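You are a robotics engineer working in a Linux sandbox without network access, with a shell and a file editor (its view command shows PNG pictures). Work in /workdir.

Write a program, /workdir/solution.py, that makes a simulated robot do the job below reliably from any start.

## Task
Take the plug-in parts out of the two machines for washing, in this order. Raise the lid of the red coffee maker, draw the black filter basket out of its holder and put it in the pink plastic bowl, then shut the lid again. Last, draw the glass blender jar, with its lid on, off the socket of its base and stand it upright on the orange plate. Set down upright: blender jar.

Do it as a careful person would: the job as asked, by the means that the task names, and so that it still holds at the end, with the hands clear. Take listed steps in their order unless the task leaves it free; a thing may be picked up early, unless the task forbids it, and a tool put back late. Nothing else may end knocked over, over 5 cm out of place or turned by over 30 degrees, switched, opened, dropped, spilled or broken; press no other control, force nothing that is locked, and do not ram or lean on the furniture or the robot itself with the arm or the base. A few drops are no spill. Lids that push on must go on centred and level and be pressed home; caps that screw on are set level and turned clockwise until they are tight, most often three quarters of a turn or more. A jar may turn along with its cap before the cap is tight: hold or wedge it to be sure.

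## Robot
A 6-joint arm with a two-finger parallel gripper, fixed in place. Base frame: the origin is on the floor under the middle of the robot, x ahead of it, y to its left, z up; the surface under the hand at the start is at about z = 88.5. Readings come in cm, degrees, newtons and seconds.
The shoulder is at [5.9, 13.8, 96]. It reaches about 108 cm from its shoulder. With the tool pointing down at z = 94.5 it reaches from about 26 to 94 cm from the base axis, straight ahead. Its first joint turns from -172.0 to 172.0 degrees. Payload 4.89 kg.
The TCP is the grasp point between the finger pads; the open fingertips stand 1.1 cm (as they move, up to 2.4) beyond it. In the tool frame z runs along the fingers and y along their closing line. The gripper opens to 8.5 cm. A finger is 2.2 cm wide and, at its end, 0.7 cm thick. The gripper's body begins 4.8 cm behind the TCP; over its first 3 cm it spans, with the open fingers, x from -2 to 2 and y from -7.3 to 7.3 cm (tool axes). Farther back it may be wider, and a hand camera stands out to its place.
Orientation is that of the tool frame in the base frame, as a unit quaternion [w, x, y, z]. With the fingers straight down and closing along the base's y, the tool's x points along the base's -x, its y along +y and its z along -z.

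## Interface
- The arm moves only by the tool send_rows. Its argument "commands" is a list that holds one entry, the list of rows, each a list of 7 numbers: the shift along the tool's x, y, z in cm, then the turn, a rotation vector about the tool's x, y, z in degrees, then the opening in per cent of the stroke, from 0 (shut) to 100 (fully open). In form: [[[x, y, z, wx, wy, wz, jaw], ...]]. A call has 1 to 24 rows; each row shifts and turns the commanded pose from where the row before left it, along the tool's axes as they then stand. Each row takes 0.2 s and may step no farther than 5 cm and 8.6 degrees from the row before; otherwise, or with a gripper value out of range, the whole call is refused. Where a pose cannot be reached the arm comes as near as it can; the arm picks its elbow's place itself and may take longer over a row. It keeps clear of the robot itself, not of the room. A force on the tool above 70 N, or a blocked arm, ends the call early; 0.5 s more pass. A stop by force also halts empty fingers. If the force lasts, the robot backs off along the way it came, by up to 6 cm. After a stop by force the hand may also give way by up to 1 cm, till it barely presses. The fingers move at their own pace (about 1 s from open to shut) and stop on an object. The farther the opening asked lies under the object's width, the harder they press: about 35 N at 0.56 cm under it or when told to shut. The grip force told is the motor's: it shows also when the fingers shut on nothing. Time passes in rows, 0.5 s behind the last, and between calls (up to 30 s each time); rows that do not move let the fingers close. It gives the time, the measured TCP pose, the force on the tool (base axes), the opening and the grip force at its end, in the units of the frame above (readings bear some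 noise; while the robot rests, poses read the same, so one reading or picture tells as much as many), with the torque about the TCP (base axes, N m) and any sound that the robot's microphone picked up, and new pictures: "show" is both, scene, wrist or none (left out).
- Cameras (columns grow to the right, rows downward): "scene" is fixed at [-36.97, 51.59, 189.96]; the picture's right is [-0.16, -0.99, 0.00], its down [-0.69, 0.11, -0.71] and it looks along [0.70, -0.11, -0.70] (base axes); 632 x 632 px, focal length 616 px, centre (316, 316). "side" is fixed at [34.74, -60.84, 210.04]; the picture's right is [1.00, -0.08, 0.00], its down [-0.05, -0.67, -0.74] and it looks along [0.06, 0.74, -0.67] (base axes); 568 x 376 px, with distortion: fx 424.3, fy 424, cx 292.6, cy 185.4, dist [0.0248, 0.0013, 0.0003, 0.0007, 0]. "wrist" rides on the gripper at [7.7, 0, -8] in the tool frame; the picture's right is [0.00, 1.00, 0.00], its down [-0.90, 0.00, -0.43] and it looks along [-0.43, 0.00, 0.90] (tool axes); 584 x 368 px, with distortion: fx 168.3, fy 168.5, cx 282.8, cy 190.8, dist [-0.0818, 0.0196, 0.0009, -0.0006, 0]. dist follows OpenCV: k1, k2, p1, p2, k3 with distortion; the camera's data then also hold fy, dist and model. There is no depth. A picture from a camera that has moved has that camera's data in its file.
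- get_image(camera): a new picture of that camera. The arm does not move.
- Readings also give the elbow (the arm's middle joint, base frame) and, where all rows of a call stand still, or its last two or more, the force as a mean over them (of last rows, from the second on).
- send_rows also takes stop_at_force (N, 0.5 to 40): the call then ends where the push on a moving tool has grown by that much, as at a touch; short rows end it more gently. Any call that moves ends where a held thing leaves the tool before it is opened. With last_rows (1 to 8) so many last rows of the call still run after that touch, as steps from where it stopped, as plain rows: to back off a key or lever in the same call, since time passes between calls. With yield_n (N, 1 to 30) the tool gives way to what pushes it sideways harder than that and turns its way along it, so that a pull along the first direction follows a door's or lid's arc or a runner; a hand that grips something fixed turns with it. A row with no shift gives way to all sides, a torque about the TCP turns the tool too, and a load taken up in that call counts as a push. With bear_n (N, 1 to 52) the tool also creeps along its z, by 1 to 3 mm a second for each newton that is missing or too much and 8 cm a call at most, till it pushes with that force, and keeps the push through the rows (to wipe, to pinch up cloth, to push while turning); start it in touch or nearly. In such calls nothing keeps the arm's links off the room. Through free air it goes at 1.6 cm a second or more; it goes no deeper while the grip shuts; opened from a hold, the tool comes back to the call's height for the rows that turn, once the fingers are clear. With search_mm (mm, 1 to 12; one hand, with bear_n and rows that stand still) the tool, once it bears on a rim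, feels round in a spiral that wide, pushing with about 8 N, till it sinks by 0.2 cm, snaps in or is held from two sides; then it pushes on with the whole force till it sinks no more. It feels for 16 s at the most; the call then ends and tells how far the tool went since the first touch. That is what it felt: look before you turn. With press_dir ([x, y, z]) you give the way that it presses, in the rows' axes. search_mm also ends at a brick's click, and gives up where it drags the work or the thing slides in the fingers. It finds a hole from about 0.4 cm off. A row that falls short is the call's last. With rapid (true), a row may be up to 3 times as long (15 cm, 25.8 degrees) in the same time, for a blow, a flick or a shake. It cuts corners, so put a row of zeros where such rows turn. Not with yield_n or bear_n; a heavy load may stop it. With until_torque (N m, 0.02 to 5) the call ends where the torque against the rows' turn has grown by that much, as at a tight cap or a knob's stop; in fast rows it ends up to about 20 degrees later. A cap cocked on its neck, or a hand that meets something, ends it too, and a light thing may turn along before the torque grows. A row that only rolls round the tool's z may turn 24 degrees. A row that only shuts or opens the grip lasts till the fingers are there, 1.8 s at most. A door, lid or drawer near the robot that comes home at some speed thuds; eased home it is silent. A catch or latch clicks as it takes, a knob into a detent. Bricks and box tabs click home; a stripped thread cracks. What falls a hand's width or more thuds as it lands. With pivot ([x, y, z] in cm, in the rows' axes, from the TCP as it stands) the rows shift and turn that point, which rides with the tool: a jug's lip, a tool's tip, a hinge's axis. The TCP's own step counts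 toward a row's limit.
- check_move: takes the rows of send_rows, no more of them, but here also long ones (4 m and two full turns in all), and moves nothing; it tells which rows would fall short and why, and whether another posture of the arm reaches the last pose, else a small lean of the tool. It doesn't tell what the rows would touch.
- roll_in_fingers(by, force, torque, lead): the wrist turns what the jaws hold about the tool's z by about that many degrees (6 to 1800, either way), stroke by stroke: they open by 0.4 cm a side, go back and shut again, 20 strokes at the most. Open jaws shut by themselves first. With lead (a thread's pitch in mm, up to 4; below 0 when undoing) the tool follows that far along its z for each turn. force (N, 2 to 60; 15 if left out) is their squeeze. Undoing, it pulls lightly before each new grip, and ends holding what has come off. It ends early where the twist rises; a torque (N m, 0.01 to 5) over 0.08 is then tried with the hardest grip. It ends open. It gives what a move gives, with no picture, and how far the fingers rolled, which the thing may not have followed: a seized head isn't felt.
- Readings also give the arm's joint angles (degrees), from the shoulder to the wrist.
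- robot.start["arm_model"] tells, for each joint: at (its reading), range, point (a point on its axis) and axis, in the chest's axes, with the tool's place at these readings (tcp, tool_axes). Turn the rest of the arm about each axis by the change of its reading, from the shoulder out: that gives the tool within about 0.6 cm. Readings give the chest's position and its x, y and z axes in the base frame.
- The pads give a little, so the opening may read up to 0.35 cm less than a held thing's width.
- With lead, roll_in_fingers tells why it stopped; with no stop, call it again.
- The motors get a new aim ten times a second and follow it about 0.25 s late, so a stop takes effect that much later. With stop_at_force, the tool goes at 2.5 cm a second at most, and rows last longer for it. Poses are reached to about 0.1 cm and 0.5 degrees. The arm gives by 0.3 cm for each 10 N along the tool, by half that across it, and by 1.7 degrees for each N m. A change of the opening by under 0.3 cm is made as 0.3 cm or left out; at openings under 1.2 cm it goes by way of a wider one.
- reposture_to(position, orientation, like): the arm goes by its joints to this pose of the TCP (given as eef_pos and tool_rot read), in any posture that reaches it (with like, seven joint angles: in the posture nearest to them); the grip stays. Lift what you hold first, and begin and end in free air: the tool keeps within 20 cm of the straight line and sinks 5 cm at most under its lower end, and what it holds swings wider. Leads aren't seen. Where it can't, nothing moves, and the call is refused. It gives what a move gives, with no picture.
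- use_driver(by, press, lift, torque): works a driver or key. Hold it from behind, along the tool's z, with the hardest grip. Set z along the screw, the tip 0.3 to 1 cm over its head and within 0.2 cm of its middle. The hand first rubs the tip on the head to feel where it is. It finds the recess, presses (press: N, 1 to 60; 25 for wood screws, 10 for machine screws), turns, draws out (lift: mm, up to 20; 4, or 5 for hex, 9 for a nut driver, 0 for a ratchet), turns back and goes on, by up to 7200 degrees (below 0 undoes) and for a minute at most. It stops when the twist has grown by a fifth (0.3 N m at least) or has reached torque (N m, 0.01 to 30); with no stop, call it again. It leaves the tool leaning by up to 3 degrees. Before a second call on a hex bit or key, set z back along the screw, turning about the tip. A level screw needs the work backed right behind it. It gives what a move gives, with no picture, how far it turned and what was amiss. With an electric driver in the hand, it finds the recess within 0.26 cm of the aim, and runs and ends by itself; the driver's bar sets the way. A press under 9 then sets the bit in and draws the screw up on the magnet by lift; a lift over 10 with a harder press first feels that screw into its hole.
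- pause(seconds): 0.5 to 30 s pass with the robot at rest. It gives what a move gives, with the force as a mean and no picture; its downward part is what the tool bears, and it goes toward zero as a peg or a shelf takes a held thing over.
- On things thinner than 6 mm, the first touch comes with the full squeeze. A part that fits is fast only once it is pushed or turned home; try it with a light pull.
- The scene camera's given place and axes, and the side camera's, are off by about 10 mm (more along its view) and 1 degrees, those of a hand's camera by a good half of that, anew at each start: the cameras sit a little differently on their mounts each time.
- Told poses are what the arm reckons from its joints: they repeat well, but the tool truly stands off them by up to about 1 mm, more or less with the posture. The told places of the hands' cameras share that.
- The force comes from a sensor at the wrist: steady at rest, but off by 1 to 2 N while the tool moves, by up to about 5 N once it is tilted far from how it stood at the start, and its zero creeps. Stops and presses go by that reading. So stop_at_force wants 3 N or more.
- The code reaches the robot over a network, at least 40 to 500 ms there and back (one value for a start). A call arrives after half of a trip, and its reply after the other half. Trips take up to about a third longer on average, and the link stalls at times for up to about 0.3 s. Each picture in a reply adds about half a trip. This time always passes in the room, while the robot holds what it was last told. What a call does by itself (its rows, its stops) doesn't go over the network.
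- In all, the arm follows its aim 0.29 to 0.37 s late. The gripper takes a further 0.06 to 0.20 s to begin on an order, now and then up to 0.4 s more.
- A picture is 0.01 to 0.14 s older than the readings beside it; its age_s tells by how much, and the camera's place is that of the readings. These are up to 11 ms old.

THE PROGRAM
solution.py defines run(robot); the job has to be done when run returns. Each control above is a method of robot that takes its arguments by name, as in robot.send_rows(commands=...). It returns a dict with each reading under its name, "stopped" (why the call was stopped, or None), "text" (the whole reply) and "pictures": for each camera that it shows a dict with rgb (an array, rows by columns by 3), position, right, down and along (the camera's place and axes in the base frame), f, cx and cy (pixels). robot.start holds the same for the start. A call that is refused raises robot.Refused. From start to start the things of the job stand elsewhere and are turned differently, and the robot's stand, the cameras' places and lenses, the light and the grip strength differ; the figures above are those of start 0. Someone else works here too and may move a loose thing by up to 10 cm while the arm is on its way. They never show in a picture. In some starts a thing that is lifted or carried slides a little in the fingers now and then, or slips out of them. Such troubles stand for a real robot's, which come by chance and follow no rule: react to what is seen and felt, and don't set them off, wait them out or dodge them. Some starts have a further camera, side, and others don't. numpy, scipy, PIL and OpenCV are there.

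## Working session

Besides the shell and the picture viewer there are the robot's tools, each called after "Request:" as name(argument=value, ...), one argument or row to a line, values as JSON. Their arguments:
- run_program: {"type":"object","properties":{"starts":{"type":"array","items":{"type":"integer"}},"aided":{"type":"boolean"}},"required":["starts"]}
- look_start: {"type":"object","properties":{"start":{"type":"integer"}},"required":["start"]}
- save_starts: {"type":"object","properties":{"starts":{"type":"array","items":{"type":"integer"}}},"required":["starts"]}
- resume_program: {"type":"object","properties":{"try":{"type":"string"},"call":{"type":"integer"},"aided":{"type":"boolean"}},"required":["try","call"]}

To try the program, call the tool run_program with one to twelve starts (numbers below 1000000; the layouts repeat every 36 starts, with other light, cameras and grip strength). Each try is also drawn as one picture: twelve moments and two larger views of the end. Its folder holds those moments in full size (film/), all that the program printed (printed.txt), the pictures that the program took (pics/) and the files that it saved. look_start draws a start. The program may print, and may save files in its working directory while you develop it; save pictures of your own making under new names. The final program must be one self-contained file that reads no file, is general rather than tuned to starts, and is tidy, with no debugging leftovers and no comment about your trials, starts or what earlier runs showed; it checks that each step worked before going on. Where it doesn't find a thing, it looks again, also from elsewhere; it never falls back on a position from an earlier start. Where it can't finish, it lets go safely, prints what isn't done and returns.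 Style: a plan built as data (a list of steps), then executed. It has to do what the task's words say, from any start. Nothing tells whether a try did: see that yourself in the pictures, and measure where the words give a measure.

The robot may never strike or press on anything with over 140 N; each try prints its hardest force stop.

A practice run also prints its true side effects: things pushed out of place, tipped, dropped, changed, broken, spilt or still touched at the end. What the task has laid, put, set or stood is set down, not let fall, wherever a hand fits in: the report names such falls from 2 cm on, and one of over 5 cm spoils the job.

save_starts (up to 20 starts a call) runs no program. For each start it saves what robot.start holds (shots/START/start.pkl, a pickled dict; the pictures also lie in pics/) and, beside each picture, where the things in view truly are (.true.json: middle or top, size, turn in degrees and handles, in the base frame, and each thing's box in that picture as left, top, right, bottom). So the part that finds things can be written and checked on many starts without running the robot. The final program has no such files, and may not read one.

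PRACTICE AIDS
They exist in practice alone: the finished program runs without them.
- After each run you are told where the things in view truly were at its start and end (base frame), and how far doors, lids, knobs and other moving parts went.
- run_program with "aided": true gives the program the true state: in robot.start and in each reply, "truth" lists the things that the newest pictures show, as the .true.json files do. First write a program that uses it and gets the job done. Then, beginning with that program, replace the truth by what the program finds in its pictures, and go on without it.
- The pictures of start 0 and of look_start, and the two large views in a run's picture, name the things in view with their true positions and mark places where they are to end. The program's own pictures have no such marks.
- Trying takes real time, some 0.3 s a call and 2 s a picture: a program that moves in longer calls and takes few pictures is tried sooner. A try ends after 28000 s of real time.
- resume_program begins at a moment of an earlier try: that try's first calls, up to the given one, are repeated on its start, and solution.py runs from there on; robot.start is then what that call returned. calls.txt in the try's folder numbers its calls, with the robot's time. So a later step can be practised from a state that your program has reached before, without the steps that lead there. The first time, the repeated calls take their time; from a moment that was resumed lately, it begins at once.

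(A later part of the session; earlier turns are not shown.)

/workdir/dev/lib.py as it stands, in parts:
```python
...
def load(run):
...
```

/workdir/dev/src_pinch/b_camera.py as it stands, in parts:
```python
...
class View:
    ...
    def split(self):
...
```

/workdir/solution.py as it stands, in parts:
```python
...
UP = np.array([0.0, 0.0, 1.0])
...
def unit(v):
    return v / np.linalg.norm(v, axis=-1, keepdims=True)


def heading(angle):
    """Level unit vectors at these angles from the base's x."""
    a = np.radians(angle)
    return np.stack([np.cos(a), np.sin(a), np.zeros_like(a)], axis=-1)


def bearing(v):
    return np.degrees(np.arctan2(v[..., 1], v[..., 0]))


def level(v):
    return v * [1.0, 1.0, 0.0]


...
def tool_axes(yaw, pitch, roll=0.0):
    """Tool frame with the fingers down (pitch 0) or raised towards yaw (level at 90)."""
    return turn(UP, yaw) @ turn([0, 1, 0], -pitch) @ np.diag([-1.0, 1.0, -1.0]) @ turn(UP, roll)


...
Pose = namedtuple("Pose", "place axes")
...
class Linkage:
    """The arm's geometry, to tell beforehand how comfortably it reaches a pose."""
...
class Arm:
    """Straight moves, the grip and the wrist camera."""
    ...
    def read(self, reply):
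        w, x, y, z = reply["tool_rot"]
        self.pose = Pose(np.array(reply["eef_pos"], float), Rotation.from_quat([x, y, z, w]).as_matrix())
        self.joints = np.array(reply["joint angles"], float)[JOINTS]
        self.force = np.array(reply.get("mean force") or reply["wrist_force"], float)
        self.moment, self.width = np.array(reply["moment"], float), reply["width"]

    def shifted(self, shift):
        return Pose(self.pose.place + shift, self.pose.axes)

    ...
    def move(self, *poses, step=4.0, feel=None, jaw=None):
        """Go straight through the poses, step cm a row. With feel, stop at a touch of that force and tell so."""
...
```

```bash
cd /workdir; for s in 3 9 15 0; do echo == $s; grep -E "hook_jar|draw_jar|past_jar|lower_jar|land_jar|leave_handle|jar_is_on|locate (standing|plate)" runs/021_start$s/trace.txt | sed -e 's/<move_jar//; s/<lower_jar//; s/ *$//' | awk 'NR>2' | cut -c1-200 | (if [ $s = 3 ]; then cat; else grep -A99 -m1 land_jar; fi); done
```

```text
== 3
68 183s move<measure_jar<hook_jar p[30.74 51.27 123.99] F[-0.6 -1.4 0.2] M[0.11 -0.07 -0.06] w8.47 q[45 -11 104 133 77 -14]
70 187s look<measure_jar<hook_jar p[45.97 61.09 132.94] F[-0.55 -0.99 0.26] M[0.0 -0.05 -0.18] w8.47 q[30 12 80 136 38 -39]
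72 190s look<measure_jar<hook_jar p[37.69 62.59 133.01] F[-0.59 -0.43 0.62] M[-0.06 -0.04 -0.14] w8.47 q[45 4 91 157 69 -11]
74 194s look<measure_jar<hook_jar p[30.84 67.22 133.01] F[-1.81 -0.2 0.27] M[-0.03 -0.1 -0.23] w8.47 q[65 10 85 157 108 10]
75 203s move<hook_jar<draw_jar p[32.26 68.62 123.43] F[-2.3 1.2 0.6] M[-0.11 0.01 -0.5] w2.60 q[54 20 104 212 78 86]
76 205s move<look<hook_jar p[34.12 73.3 117.42] F[-2.6 1.1 0.8] M[-0.13 0.0 -0.52] w2.60 q[56 30 98 216 79 87]
77 206s look<hook_jar<draw_jar p[34.12 73.27 117.44] F[-2.52 1.01 0.84] M[-0.17 0.03 -0.5] w2.60 q[56 30 98 216 79 87]
78 208s move<look<hook_jar p[36.51 78.73 117.38] F[-2.7 1.1 0.7] M[-0.12 0.01 -0.55] w2.60 q[57 37 86 212 79 87]
79 209s look<hook_jar<draw_jar p[36.5 78.73 117.38] F[-2.75 0.95 0.54] M[-0.11 -0.01 -0.56] w2.60 q[57 37 86 212 79 87]
80 211s move<hook_jar<draw_jar p[36.88 79.68 117.41] F[-2.5 0.8 0.5] M[-0.1 -0.01 -0.5] w2.60 q[57 38 84 211 80 87]
81 214s move<hook_jar<draw_jar p[38.71 84.02 117.36] F[-2.7 1.0 0.5] M[-0.1 -0.02 -0.55] w2.60 q[58 44 74 205 80 86] feel5
82 216s grip<hook_jar<draw_jar p[38.71 84.02 117.36] F[-2.74 0.96 0.47] M[-0.09 -0.02 -0.56] w6.40 q[58 44 74 206 80 86]
83 218s move<hook_jar<draw_jar p[39.08 84.98 117.44] F[-2.8 1.1 0.3] M[-0.08 -0.02 -0.55] w6.40 q[58 46 71 205 80 87] feel6
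84 220s weigh<draw_jar p[39.09 84.98 117.43] F[-2.63 1.08 0.16] M[-0.07 -0.03 -0.57] w6.40 q[58 46 71 205 80 87]
85 223s move<draw_jar p[39.09 84.88 117.6] F[-2.7 1.1 -6.5] M[0.27 0.48 -0.52] w6.36 q[58 45 71 204 81 83] feel25
86 226s move<draw_jar p[39.1 84.98 122.26] F[-2.5 1.5 -8.9] M[0.26 0.49 -0.56] w6.36 q[58 43 69 199 81 82] feel25
87 228s weigh<check_jar_hangs<draw_jar p[39.1 84.99 122.24] F[-2.46 1.47 -8.89] M[0.29 0.48 -0.55] w6.36 q[58 43 69 199 81 82]
88 231s move<draw_jar p[32.8 70.31 122.27] F[-2.7 1.5 -8.6] M[0.14 0.52 -0.56] w6.36 q[55 23 101 212 78 82]
90 238s look<find<find_plate_past_jar p[13.27 49.79 117.7] F[-2.71 1.69 -8.89] M[0.25 0.49 -0.59] w6.40 q[75 2 138 228 108 83]
      = locate plate_shape ([21.73 55.73 0.00] 0.80)
91 242s move p[16.41 60.42 108.86] F[-2.6 2.0 -9.0] M[0.25 0.48 -0.58] w6.36 q[74 26 125 240 107 83]
92 244s look<plate_is_under_jar p[16.41 60.42 108.87] F[-2.64 1.81 -8.81] M[0.23 0.49 -0.59] w6.36 q[74 26 125 239 107 83]
      = locate plate_shape ([21.33 55.73 0.00] 0.63)
93 246s weigh<check_jar_hangs<land_jar p[16.41 60.42 108.86] F[-2.68 1.82 -8.82] M[0.25 0.48 -0.57] w6.36 q[74 26 125 239 107 83]
94 250s move<land_jar p[16.6 60.31 104.7] F[-1.9 0.8 -0.4] M[0.01 0.13 -0.59] w6.36 q[74 32 126 246 107 83] feel5 stopped in row 19: the force on the tool changed by as much
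95 252s weigh<land_jar p[16.54 60.37 104.71] F[-1.99 0.46 -4.12] M[0.13 0.22 -0.57] w6.36 q[74 32 126 246 107 83]
96 253s move<land_jar p[16.52 60.36 104.69] F[-2.9 1.2 4.0] M[0.07 0.24 -0.56] w6.36 q[74 33 126 246 107 83]
97 255s weigh<land_jar p[16.51 60.36 104.69] F[-2.99 1.44 4.13] M[0.1 0.22 -0.55] w6.36 q[74 33 126 246 107 83]
98 256s look<plate_is_under_jar p[16.51 60.36 104.69] F[-2.99 1.43 4.12] M[0.06 0.23 -0.57] w6.36 q[74 33 126 246 107 83]
      = locate plate_shape ([21.00 55.51 0.00] 0.87)
99 259s move<leave_handle p[16.3 59.69 104.58] F[-2.7 2.1 0.2] M[-0.05 0.0 -0.61] w6.40 q[74 32 126 247 107 87] feel6
100 261s grip<leave_handle p[16.21 59.71 104.41] F[-2.47 1.47 0.52] M[-0.03 -0.03 -0.57] w2.60 q[74 32 127 247 107 87]
101 265s move<leave_handle p[14.35 56.89 105.78] F[-2.9 1.3 -0.2] M[-0.01 -0.05 -0.58] w2.60 q[76 29 131 248 109 87] feel4 stopped in row 11: the arm was blocked (forearm on something
102 269s move<measure_jar<hook_jar p[30.77 51.29 123.98] F[-0.7 -1.2 0.1] M[0.1 -0.09 -0.1] w8.47 q[45 -11 104 134 77 -14]   heard: thud
104 272s look<measure_jar<hook_jar p[45.94 61.24 133.15] F[-1.26 -0.8 -0.12] M[0.06 -0.12 -0.28] w8.47 q[30 12 79 136 38 -39]
106 276s look<measure_jar<hook_jar p[37.77 62.62 133.0] F[-1.2 -0.51 0.17] M[0.0 -0.09 -0.24] w8.47 q[45 4 91 157 69 -11]
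108 279s look<measure_jar<hook_jar p[30.92 67.27 132.98] F[-1.83 -0.11 -0.2] M[0.01 -0.14 -0.24] w8.47 q[65 10 84 157 109 10]
109 290s move<measure_jar<hook_jar p[30.59 51.27 124.08] F[-0.7 -1.0 0.1] M[0.08 -0.08 -0.09] w8.47 q[45 -11 105 134 77 -14]
111 293s look<measure_jar<hook_jar p[46.11 61.24 132.96] F[-1.05 -0.75 0.34] M[0.02 -0.08 -0.23] w8.47 q[30 12 79 135 38 -40]
113 297s look<measure_jar<hook_jar p[37.75 62.6 132.96] F[-1.07 -0.49 0.23] M[-0.01 -0.08 -0.23] w8.47 q[45 4 91 157 69 -11]
115 300s look<measure_jar<hook_jar p[30.88 67.25 133.04] F[-1.98 0.03 0.09] M[-0.02 -0.15 -0.27] w8.47 q[65 10 84 157 109 9]
== 9
94 246s weigh<check_jar_hangs<land_jar p[41.08 -20.49 108.77] F[3.29 -3.0 -7.81] M[0.37 -0.53 -0.37] w6.33 q[-26 14 148 250 132 85]
95 251s move<land_jar p[41.05 -20.49 104.82] F[3.1 -3.9 -3.6] M[0.47 -0.35 -0.34] w6.36 q[-26 25 149 261 132 85] feel5 stopped in row 19: the force on the tool changed by as much
96 253s weigh<land_jar p[41.07 -20.51 104.83] F[2.95 -4.17 -5.44] M[0.37 -0.51 -0.24] w6.36 q[-26 25 148 261 133 85]
97 254s move<land_jar p[41.09 -20.52 104.8] F[3.9 -4.3 4.1] M[0.45 -0.4 -0.23] w6.36 q[-26 25 148 260 133 85]
98 256s weigh<land_jar p[41.08 -20.52 104.8] F[4.05 -4.11 4.87] M[0.43 -0.39 -0.23] w6.36 q[-26 25 148 260 133 85]
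99 257s look<plate_is_under_jar p[41.08 -20.52 104.79] F[3.93 -4.03 5.01] M[0.43 -0.34 -0.25] w6.36 q[-26 25 148 260 133 85]
      = locate plate_shape ([34.27 -22.11 0.00] 0.72)
100 259s move<leave_handle p[40.9 -20.28 104.68] F[2.3 -3.5 1.5] M[0.31 0.06 -0.3] w6.36 q[-26 25 149 262 134 86] feel6 stopped in row 5: the arm was blocked (forearm on something
101 264s move<measure_jar<hook_jar p[57.06 -25.5 123.72] F[1.9 -0.1 -7.8] M[0.83 0.29 -0.17] w8.32 q[-46 -11 104 132 77 -14]   heard: thud
103 267s look<measure_jar<hook_jar p[60.96 -38.07 133.35] F[2.82 -0.96 -6.2] M[0.75 0.71 0.02] w8.32 q[-64 3 88 132 35 -44]
105 271s look<measure_jar<hook_jar p[62.48 -29.98 132.74] F[3.19 -1.71 -5.74] M[1.01 0.47 -0.04] w8.32 q[-49 -5 101 158 66 -12]
107 274s look<measure_jar<hook_jar p[67.24 -23.26 132.9] F[3.53 -1.83 -6.78] M[1.02 0.04 -0.21] w8.32 q[-26 2 94 159 109 10]
108 284s move<measure_jar<hook_jar p[56.85 -25.7 124.12] F[3.2 -0.5 -7.5] M[0.92 0.46 -0.17] w8.32 q[-46 -11 104 133 77 -15]
110 288s look<measure_jar<hook_jar p[61.02 -38.0 133.3] F[2.41 -0.88 -6.12] M[0.74 0.73 0.0] w8.32 q[-64 3 88 131 36 -45]
112 291s look<measure_jar<hook_jar p[62.53 -30.05 132.85] F[3.73 -1.17 -6.07] M[0.97 0.55 -0.17] w8.32 q[-49 -5 100 157 66 -12]
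114 295s look<measure_jar<hook_jar p[67.3 -23.21 132.93] F[3.42 -1.22 -7.09] M[0.9 -0.04 -0.27] w8.32 q[-26 2 94 159 109 10]
== 15
94 200s weigh<check_jar_hangs<land_jar p[47.93 1.11 108.73] F[4.55 1.22 -8.92] M[0.3 -0.47 -0.41] w6.38 q[2 14 149 250 126 84]
95 204s move<land_jar p[47.83 1.04 104.71] F[2.9 0.9 -4.2] M[0.12 -0.23 -0.44] w6.38 q[2 25 150 262 125 84] feel5 stopped in row 20: the force on the tool changed by as much
96 206s weigh<land_jar p[47.86 1.09 104.7] F[4.27 1.13 -6.87] M[0.19 -0.34 -0.43] w6.38 q[2 25 150 262 125 84]
97 206s move<land_jar p[47.86 1.11 104.69] F[4.4 1.9 2.1] M[0.15 -0.31 -0.4] w6.35 q[2 25 150 262 125 83]
98 208s weigh<land_jar p[47.86 1.11 104.69] F[4.54 2.05 2.52] M[0.14 -0.31 -0.42] w6.35 q[2 25 150 262 125 83]
99 209s look<plate_is_under_jar p[47.86 1.11 104.69] F[4.53 1.98 2.56] M[0.11 -0.35 -0.4] w6.35 q[2 25 150 262 125 83]
      = locate plate_shape ([43.23 -3.94 0.00] 1.00)
100 211s move<leave_handle p[47.22 1.36 104.36] F[4.5 -0.6 2.9] M[-0.27 -0.06 -0.55] w6.35 q[3 26 150 263 126 88] feel6
101 212s grip<leave_handle p[47.2 1.45 104.24] F[3.61 0.92 1.51] M[-0.14 -0.05 -0.5] w2.55 q[4 26 150 263 127 88]
102 216s move<leave_handle p[42.65 4.41 104.29] F[5.0 1.3 -0.2] M[-0.16 -0.09 -0.5] w2.55 q[13 26 153 265 136 88] feel4
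103 218s move<leave_handle p[44.83 7.78 107.36] F[3.8 1.9 0.8] M[-0.09 0.03 -0.46] w2.55 q[20 19 146 252 143 89] feel5
104 220s move<jar_is_on_plate p[46.55 10.22 119.94] F[4.2 1.9 -0.7] M[-0.28 0.1 -0.47] w2.55 q[20 -20 130 162 137 117]
105 222s move<look<jar_is_on_plate p[46.42 10.29 124.04] F[3.2 0.9 -0.3] M[-0.21 0.27 -0.3] w2.55 q[18 -17 105 106 132 124]
106 223s look<jar_is_on_plate p[46.43 10.29 124.03] F[2.87 0.37 -0.11] M[-0.15 0.28 -0.28] w2.55 q[18 -17 105 106 132 124]
      = locate standing_jar_shape ([43.63 -5.39 0.00] 0.16)
107 226s move<look<jar_is_on_plate p[45.84 10.75 128.69] F[2.3 1.0 0.5] M[-0.17 0.3 -0.18] w2.55 q[12 -16 90 88 117 122]  stopped in row 3: the arm was blocked (forearm on something
108 230s move<measure_jar<hook_jar p[58.42 22.5 123.97] F[-0.3 1.3 0.5] M[-0.19 -0.06 -0.08] w8.51 q[4 -11 104 133 77 -15]
110 233s look<measure_jar<hook_jar p[76.37 20.02 132.98] F[-1.12 2.52 0.41] M[-0.19 -0.1 -0.25] w8.51 q[-11 12 79 135 38 -39]
112 236s look<measure_jar<hook_jar p[71.17 26.48 133.04] F[-0.5 2.78 0.16] M[-0.2 -0.12 -0.25] w8.51 q[4 4 91 157 69 -11]
114 238s look<measure_jar<hook_jar p[69.02 34.44 132.94] F[2.47 2.19 -0.09] M[-0.21 0.05 -0.16] w8.51 q[24 10 84 157 109 9]
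115 244s move<measure_jar<hook_jar p[58.36 22.59 123.99] F[0.0 2.3 0.3] M[-0.3 -0.01 -0.14] w8.51 q[4 -11 105 134 77 -14]
117 247s look<measure_jar<hook_jar p[76.47 19.93 132.82] F[-1.56 2.37 0.24] M[-0.17 -0.13 -0.25] w8.51 q[-10 12 79 135 38 -39]
119 249s look<measure_jar<hook_jar p[71.21 26.5 132.96] F[0.25 1.78 0.26] M[-0.18 -0.03 -0.11] w8.51 q[4 4 91 158 69 -11]
121 252s look<measure_jar<hook_jar p[69.05 34.48 132.98] F[1.2 2.35 -0.56] M[-0.21 -0.09 -0.17] w8.51 q[24 10 84 156 109 10]
== 0
94 224s weigh<check_jar_hangs<land_jar p[12.51 57.15 108.9] F[-3.35 1.39 -8.77] M[0.26 0.55 -0.49] w6.37 q[82 25 128 240 119 84]
95 229s move<land_jar p[12.66 57.04 104.64] F[-3.1 1.3 -7.7] M[0.34 0.37 -0.53] w6.37 q[82 32 128 248 119 84] feel5 stopped in row 20: the force on the tool changed by as much
96 230s weigh<land_jar p[12.64 57.07 104.66] F[-3.32 1.51 -8.15] M[0.4 0.4 -0.52] w6.40 q[82 32 128 248 119 84]
97 231s move<land_jar p[12.62 57.08 104.64] F[-3.9 2.4 1.5] M[0.31 0.36 -0.52] w6.40 q[82 32 128 248 119 84]
98 233s weigh<land_jar p[12.62 57.09 104.63] F[-4.0 2.58 2.7] M[0.28 0.39 -0.52] w6.37 q[82 32 128 248 119 84]
99 234s look<plate_is_under_jar p[12.62 57.08 104.63] F[-3.96 2.52 2.73] M[0.27 0.38 -0.5] w6.37 q[82 32 128 248 119 84]
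      = locate plate_shape ([16.98 52.08 0.00] 0.80)
100 236s move<leave_handle p[12.28 56.58 104.42] F[-1.0 2.8 4.4] M[-0.07 -0.01 -0.47] w6.33 q[82 32 129 248 119 87] feel6
101 238s grip<leave_handle p[12.17 56.59 104.34] F[-2.52 1.88 1.41] M[-0.09 0.05 -0.48] w2.53 q[82 32 129 248 119 87]
102 242s move<leave_handle p[8.9 52.17 104.35] F[-3.1 2.0 -0.2] M[0.01 0.0 -0.53] w2.53 q[87 30 134 252 124 87] feel4
103 244s move<leave_handle p[5.71 54.54 107.38] F[-2.8 1.6 -0.4] M[0.06 -0.03 -0.47] w2.53 q[92 27 129 243 129 88] feel5
104 247s move<jar_is_on_plate p[3.36 56.33 120.03] F[-2.4 2.1 -0.7] M[-0.07 -0.14 -0.4] w2.53 q[94 -1 117 174 126 107]
105 249s move<look<jar_is_on_plate p[3.29 56.39 124.0] F[-1.0 1.2 -1.6] M[-0.05 -0.22 -0.15] w2.53 q[94 0 92 118 129 113]
106 250s look<jar_is_on_plate p[3.29 56.4 123.99] F[-0.83 0.99 -1.42] M[-0.04 -0.18 -0.11] w2.53 q[94 0 92 118 129 113]
      = locate standing_jar_shape ([20.23 52.27 0.00] 0.31)
      = locate plate_shape ([16.92 52.11 0.00] 0.88)
```

```bash
cd /workdir; ls runs/021_start3/film runs/021_start9/film; grep -E "land_jar|leave_handle|jar_is_on|locate (standing)" runs/021_start6/trace.txt runs/021_start2/trace.txt -h| cut -c1-210;  python - <<'E'
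import cv2,glob,numpy as np
ims=[]
for s in (3,9):
    fs=sorted(glob.glob(f'runs/021_start{s}/film/*.png'))
    f=min(fs,key=lambda f:abs(int(f.split('_')[-1][:-5])-256)); print(f)
    im=cv2.imread(f); print(im.shape); ims.append(cv2.resize((255*(im/255.)**.7).astype(np.uint8),(760,760),interpolation=cv2.INTER_CUBIC))
cv2.imwrite('dev/m1.png',np.hstack(ims))
E
```

```text
runs/021_start3/film:
00_0s.png
01_19s.png
02_36s.png
03_55s.png
04_80s.png
05_102s.png
06_116s.png
07_145s.png
08_178s.png
09_214s.png
10_255s.png
11_301s.png

runs/021_start9/film:
00_0s.png
01_19s.png
02_40s.png
03_55s.png
04_80s.png
05_103s.png
06_126s.png
07_154s.png
08_189s.png
09_213s.png
10_251s.png
11_296s.png
93 209s weigh<check_jar_hangs<land_jar p[69.76 41.65 108.87] F[-2.35 -1.19 -9.81] M[0.62 0.06 0.12] w6.40 q[25 38 103 228 96 83]   
94 213s move<land_jar<lower_jar p[69.78 41.6 105.27] F[-2.8 -0.9 -10.2] M[0.65 -0.13 0.04] w6.33 q[25 42 103 233 96 83] feel5 stopped in row 18: the force on the tool changed by as much  
95 215s weigh<land_jar<lower_jar p[69.85 41.54 105.3] F[-2.3 -0.82 -10.36] M[0.67 -0.11 0.04] w6.33 q[25 42 103 233 96 83]   
96 216s move<land_jar<lower_jar p[69.88 41.56 105.12] F[-2.2 -1.0 -10.5] M[0.68 -0.14 0.09] w6.33 q[25 42 103 233 96 83]   
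97 217s weigh<land_jar<lower_jar p[69.88 41.56 105.11] F[-2.31 -1.14 -10.57] M[0.68 -0.14 0.09] w6.33 q[25 42 103 233 96 83]   
98 218s move<land_jar<lower_jar p[69.88 41.54 104.96] F[-2.1 -1.0 -10.7] M[0.68 -0.15 0.11] w6.33 q[25 42 103 233 96 83]   
99 220s weigh<land_jar<lower_jar p[69.88 41.54 104.95] F[-2.36 -1.14 -10.65] M[0.68 -0.15 0.11] w6.33 q[25 42 103 233 96 83]   
100 220s move<land_jar<lower_jar p[69.85 41.56 104.91] F[-3.2 -0.7 -3.2] M[0.6 -0.14 0.12] w6.33 q[25 42 103 233 96 83]   
101 222s weigh<land_jar<lower_jar p[69.84 41.57 104.89] F[-2.7 -0.57 -2.99] M[0.58 -0.21 0.13] w6.33 q[25 42 103 233 96 83]   
102 223s move<land_jar<lower_jar p[69.8 41.59 104.88] F[-3.0 -0.4 2.1] M[0.5 -0.19 0.11] w6.33 q[25 42 103 233 96 83]   
103 224s weigh<land_jar<lower_jar p[69.81 41.58 104.87] F[-2.91 -0.36 2.03] M[0.47 -0.16 0.08] w6.33 q[25 42 103 233 96 83]   
105 228s move<leave_handle<move_jar p[69.21 41.24 104.5] F[-1.1 -2.2 1.8] M[0.0 -0.12 0.12] w6.36 q[25 42 104 234 96 86] feel6  
106 229s grip<leave_handle<move_jar p[69.13 41.29 104.36] F[-1.79 -1.37 0.33] M[0.07 -0.16 0.13] w2.56 q[25 42 104 234 96 86]   
107 233s move<leave_handle<move_jar p[64.01 39.49 104.4] F[-1.5 -1.0 -1.1] M[0.06 -0.2 0.13] w2.56 q[26 38 113 239 97 86] feel4  
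108 236s move<leave_handle<move_jar p[62.71 43.3 107.26] F[-1.8 -1.2 -1.2] M[0.09 -0.23 0.13] w2.56 q[31 35 110 233 102 86] feel5  
109 238s move<jar_is_on_plate p[61.72 46.07 119.98] F[-1.6 -1.0 -0.8] M[0.12 -0.25 0.08] w2.56 q[33 14 100 178 103 94]   
110 240s move<look<jar_is_on_plate p[61.8 46.21 124.0] F[-0.6 -0.4 -0.7] M[0.05 -0.16 0.06] w2.56 q[38 16 76 130 116 89]   
111 241s look<jar_is_on_plate p[61.8 46.2 124.0] F[-0.57 -0.36 -0.77] M[0.05 -0.15 0.06] w2.56 q[38 16 76 130 116 89]   
      = locate standing_jar_shape ([76.96 39.52 0.00] 0.55)
102 229s weigh<check_jar_hangs<land_jar p[14.79 47.87 108.8] F[-3.76 1.3 -10.03] M[0.72 0.19 -0.48] w6.40 q[82 20 138 245 129 84]   
103 234s move<land_jar<lower_jar p[14.83 47.77 104.73] F[-3.4 0.7 -4.9] M[0.52 0.13 -0.47] w6.40 q[82 28 138 254 129 84] feel5 stopped in row 20: the force on the tool changed by as much  
104 235s weigh<land_jar<lower_jar p[14.86 47.85 104.75] F[-3.72 1.07 -6.45] M[0.63 0.18 -0.5] w6.40 q[82 28 138 253 129 84]   
105 236s move<land_jar<lower_jar p[14.83 47.85 104.72] F[-4.8 1.8 1.6] M[0.54 0.19 -0.49] w6.40 q[82 28 138 253 129 84]   
106 238s weigh<land_jar<lower_jar p[14.83 47.85 104.72] F[-4.75 1.85 2.08] M[0.56 0.16 -0.49] w6.40 q[82 28 138 253 129 84]   
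108 241s move<leave_handle<move_jar p[14.45 47.33 104.42] F[-1.6 1.0 2.9] M[0.21 -0.16 -0.42] w6.36 q[82 28 139 255 129 88] feel6  
109 242s grip<leave_handle<move_jar p[14.34 47.34 104.29] F[-2.89 1.29 0.07] M[0.21 -0.11 -0.45] w2.56 q[82 28 139 255 129 88]   
110 246s move<leave_handle<move_jar p[10.38 43.63 104.32] F[-3.5 1.2 -0.8] M[0.23 -0.1 -0.47] w2.56 q[90 28 142 257 137 88] feel4  
111 249s move<leave_handle<move_jar p[7.65 46.56 107.32] F[-2.9 1.6 -1.0] M[0.25 -0.14 -0.44] w2.56 q[95 24 136 247 142 88] feel5  
112 251s move<jar_is_on_plate p[5.86 48.55 118.81] F[-2.6 0.7 -0.6] M[0.14 -0.21 -0.3] w2.56 q[95 -8 125 173 137 114]   out of reach approached as far as the arm can: row 6 (row 6: the arm would meet the robot'
113 252s move<look<jar_is_on_plate p[5.86 48.56 118.82] F[-2.3 0.6 -0.8] M[0.17 -0.22 -0.28] w2.56 q[95 -8 125 173 137 114]   out of reach approached as far as the arm can: row 1 (row 1: the arm would meet the 
114 253s look<jar_is_on_plate p[5.86 48.56 118.81] F[-2.38 0.66 -0.7] M[0.16 -0.2 -0.25] w2.56 q[95 -8 125 173 137 114]   
      = locate standing_jar_shape ([16.27 56.61 0.00] 0.31)
runs/021_start3/film/10_255s.png
(400, 640, 3)
runs/021_start9/film/10_251s.png
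(400, 640, 3)
```

View /workdir/dev/m1.png

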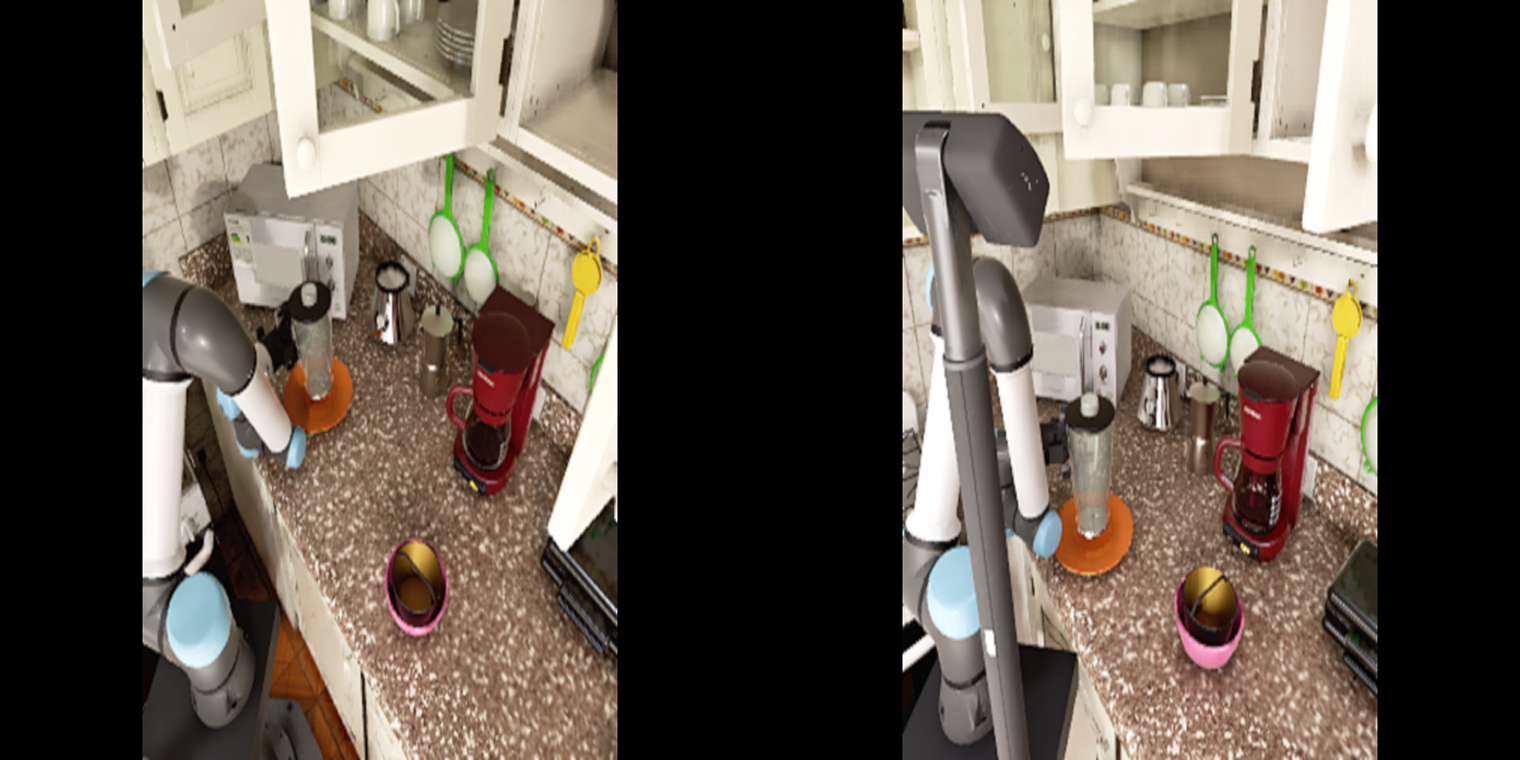

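```bash
cd /workdir; cat > dev/x12.py <<'E'

def run(robot):
    arm = Arm(robot); arm.linkage = Linkage(dict(robot.start, **MODEL)); arm.jaw = 30
    f = unit(level(arm.pose.axes[:, 2])); p = arm.pose
    def go(place, axes, tag):
        try: arm.move(Pose(place, axes), step=.3); m = ''
        except Trouble as t: m = str(t)[:90]
        print(tag, (arm.pose.place - place).round(2), arm.pose.place[2], m); return m
    arm.move(Pose(p.place - 5.5 * f, tool_axes(bearing(f), 82, 87)), step=.4)
    arm.move(arm.shifted(8 * np.cross(UP, f) + 6 * UP), step=1)
    F = arm.linkage.foot
    for r, az in ((62, 30), (76, 62)):
        arm.move(Pose(level(arm.pose.place) + 125 * UP, arm.pose.axes), step=2)
        place = F + r * heading(az); R = tool_axes(az - 10, 88, 87)
        if r == 76: break
        arm.move(Pose(F + 45 * heading(55) + 130 * UP, tool_axes(30, 80, 87)), Pose(place + 130 * UP, R), Pose(place + 107 * UP, R), step=2); print(arm.joints)
        for z in np.arange(106.5, 100, -.5):
            if go(place + z * UP, R, z) or arm.pose.place[2] - z > .3: break
        arm.move(arm.shifted(3 * UP))
E
python - <<'E'
import pickle
d=pickle.load(open('/workdir/shots/3/start.pkl','rb'))
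s=open('/workdir/dev/x12.py').read().replace("; arm.linkage = Linkage(dict(robot.start, **MODEL))","")
# plain retreat probe first, then a clearance probe
s=s[:s.index("    arm.move(Pose(p.place - 5.5")]+'''    for d in np.arange(.5, 5.6, .5):
        if go(p.place - d * f, p.axes, d): break
    p = arm.pose
    arm.move(Pose(p.place + 1 * UP, p.axes), step=.3)
    arm.move(Pose(p.place + 1 * UP - (6 - d) * f, p.axes), step=.3)
    arm.move(arm.shifted(5 * np.cross(UP, f) + 2 * UP), step=1)
    arm.move(arm.shifted(8 * f), step=1); print(arm.joints, arm.pose.place)
    p = arm.pose
    for z in np.arange(106, 100, -.4):
        if go(level(p.place) + z * UP, p.axes, z.round(1)) or arm.pose.place[2] - z > .3: break
'''
open('/workdir/dev/x12.py','w').write(s)
E
(cat src/[a-z]_*.py; cat dev/x12.py) > solution.py; python -c "import ast;ast.parse(open('solution.py').read())"; sed -n '100,101p' runs/021_start3/calls.txt
```

```text
100 261.0 s send_rows
101 264.8 s send_rows
```

Request:
resume_program(
  try="021_start3",
  call=100,
  aided=true,
)

```text
start 3: the program ran to its end; ended at 296 s after 21 calls; force stops 0; side effects: none; picture: runs/022_start3/film.png
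truly, at the start (base frame, cm): coffee maker lid middle [76.9, 44.1, 120.2], turned to 8.8 degrees (shut 0.0, open 82.0); filter basket middle [74.9, 41.7, 113.0], turned -39.0 degrees; plastic bowl middle [54.0, 11.0, 91.8], turned -103.0 degrees; blender jar middle [43.3, 81.8, 113.8], turned 153.0 degrees; plastic plate middle [21.6, 55.2, 89.5], turned -5.0 degrees
truly, at the end (base frame, cm): coffee maker lid middle [76.7, 44.0, 118.7], turned to -0.0 degrees (shut 0.0, open 82.0); filter basket middle [54.0, 10.9, 94.1], turned -40.0 degrees; plastic bowl middle [54.0, 11.0, 91.8], turned -103.0 degrees; blender jar middle [20.4, 56.9, 101.0], turned 151.0 degrees; plastic plate middle [21.6, 55.2, 89.5], turned -5.0 degrees; blender lid middle [22.1, 56.0, 113.6], turned -29.0 degrees; blender rotor middle [22.0, 56.0, 92.7], turned to -0.0 degrees (shut 0.0, open 360.0); microwave power dial middle [22.9, 79.7, 106.3], turned to 0.0 degrees (shut 0.0, open 140.0); microwave time dial middle [22.9, 79.6, 100.0], turned to -0.0 degrees (shut 0.0, open 240.0); microwave stop button middle [20.9, 80.5, 93.7], slid to -0.0 (shut 0.0, open 0.3); microwave door middle [2.3, 83.4, 102.5], turned to 0.0 degrees (shut 0.0, open 95.0); microwave start button middle [25.1, 80.0, 93.7], slid to -0.0 (shut 0.0, open 0.3); blender dial middle [41.5, 74.2, 94.9], turned to 0.0 degrees (shut 0.0, open 120.0); blender base middle [44.9, 81.0, 95.8], turned -27.0 degrees
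truly, parts that move: coffee maker lid turns from 0 (shut) to 82 (open) degrees: 8.8 at the start, -0 to 79.2 on the way, -0 at the end; coffee maker switch slides from 0 (shut) to 3 (open) mm: -0 at the start, -0 to -0 on the way, -0 at the end; squeezer arm turns from 0 (shut) to 130 (open) degrees: 0 at the start, 0 to 0 on the way, 0 at the end; sandwich maker lid turns from 0 (shut) to 100 (open) degrees: -0 at the start, -0 to -0 on the way, -0 at the end; cutlery chest upper drawer slides from 0 (shut) to 380 (open) mm: 0 at the start, 0 to 0 on the way, 0 at the end; microwave power dial turns from 0 (shut) to 140 (open) degrees: 0 at the start, 0 to 0 on the way, 0 at the end; microwave time dial turns from 0 (shut) to 240 (open) degrees: -0 at the start, -0 to -0 on the way, -0 at the end; microwave start button slides from 0 (shut) to 3 (open) mm: -0 at the start, -0 to -0 on the way, -0 at the end
0.5 [0.07 0.11 0.05] 104.46 
1.0 [-0.02  0.01  0.14] 104.55 
1.5 [-0.05 -0.09 -0.34] 104.07 
2.0 [-0.03  0.01  0.01] 104.42 
2.5 [-0.01  0.04 -0.02] 104.39 
3.0 [ 0.08 -0.03  0.14] 104.55 
3.5 [-0.03 -0.02  0.01] 104.42 
4.0 [-0.05  0.07  0.  ] 104.41 
4.5 [ 0.05 -0.06 -0.09] 104.32 
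5.0 [ 0.04 -0.02  0.17] 104.58 
5.5 [-0.03  0.02 -0.03] 104.38 
[ 79.9  31.1 118.9 237.2 112.5  87.7] [ 13.19  64.07 107.39]
106.0 [-0.11  0.    0.  ] 106.0 
105.6 [ 0.06  0.01 -0.04] 105.56 
105.2 [0.06 0.01 0.04] 105.24 
104.8 [-0.05 -0.02 -0.05] 104.75 
104.4 [-0.05 -0.02  0.06] 104.46 
104.0 [ 0.02 -0.08  0.38] 104.38
```

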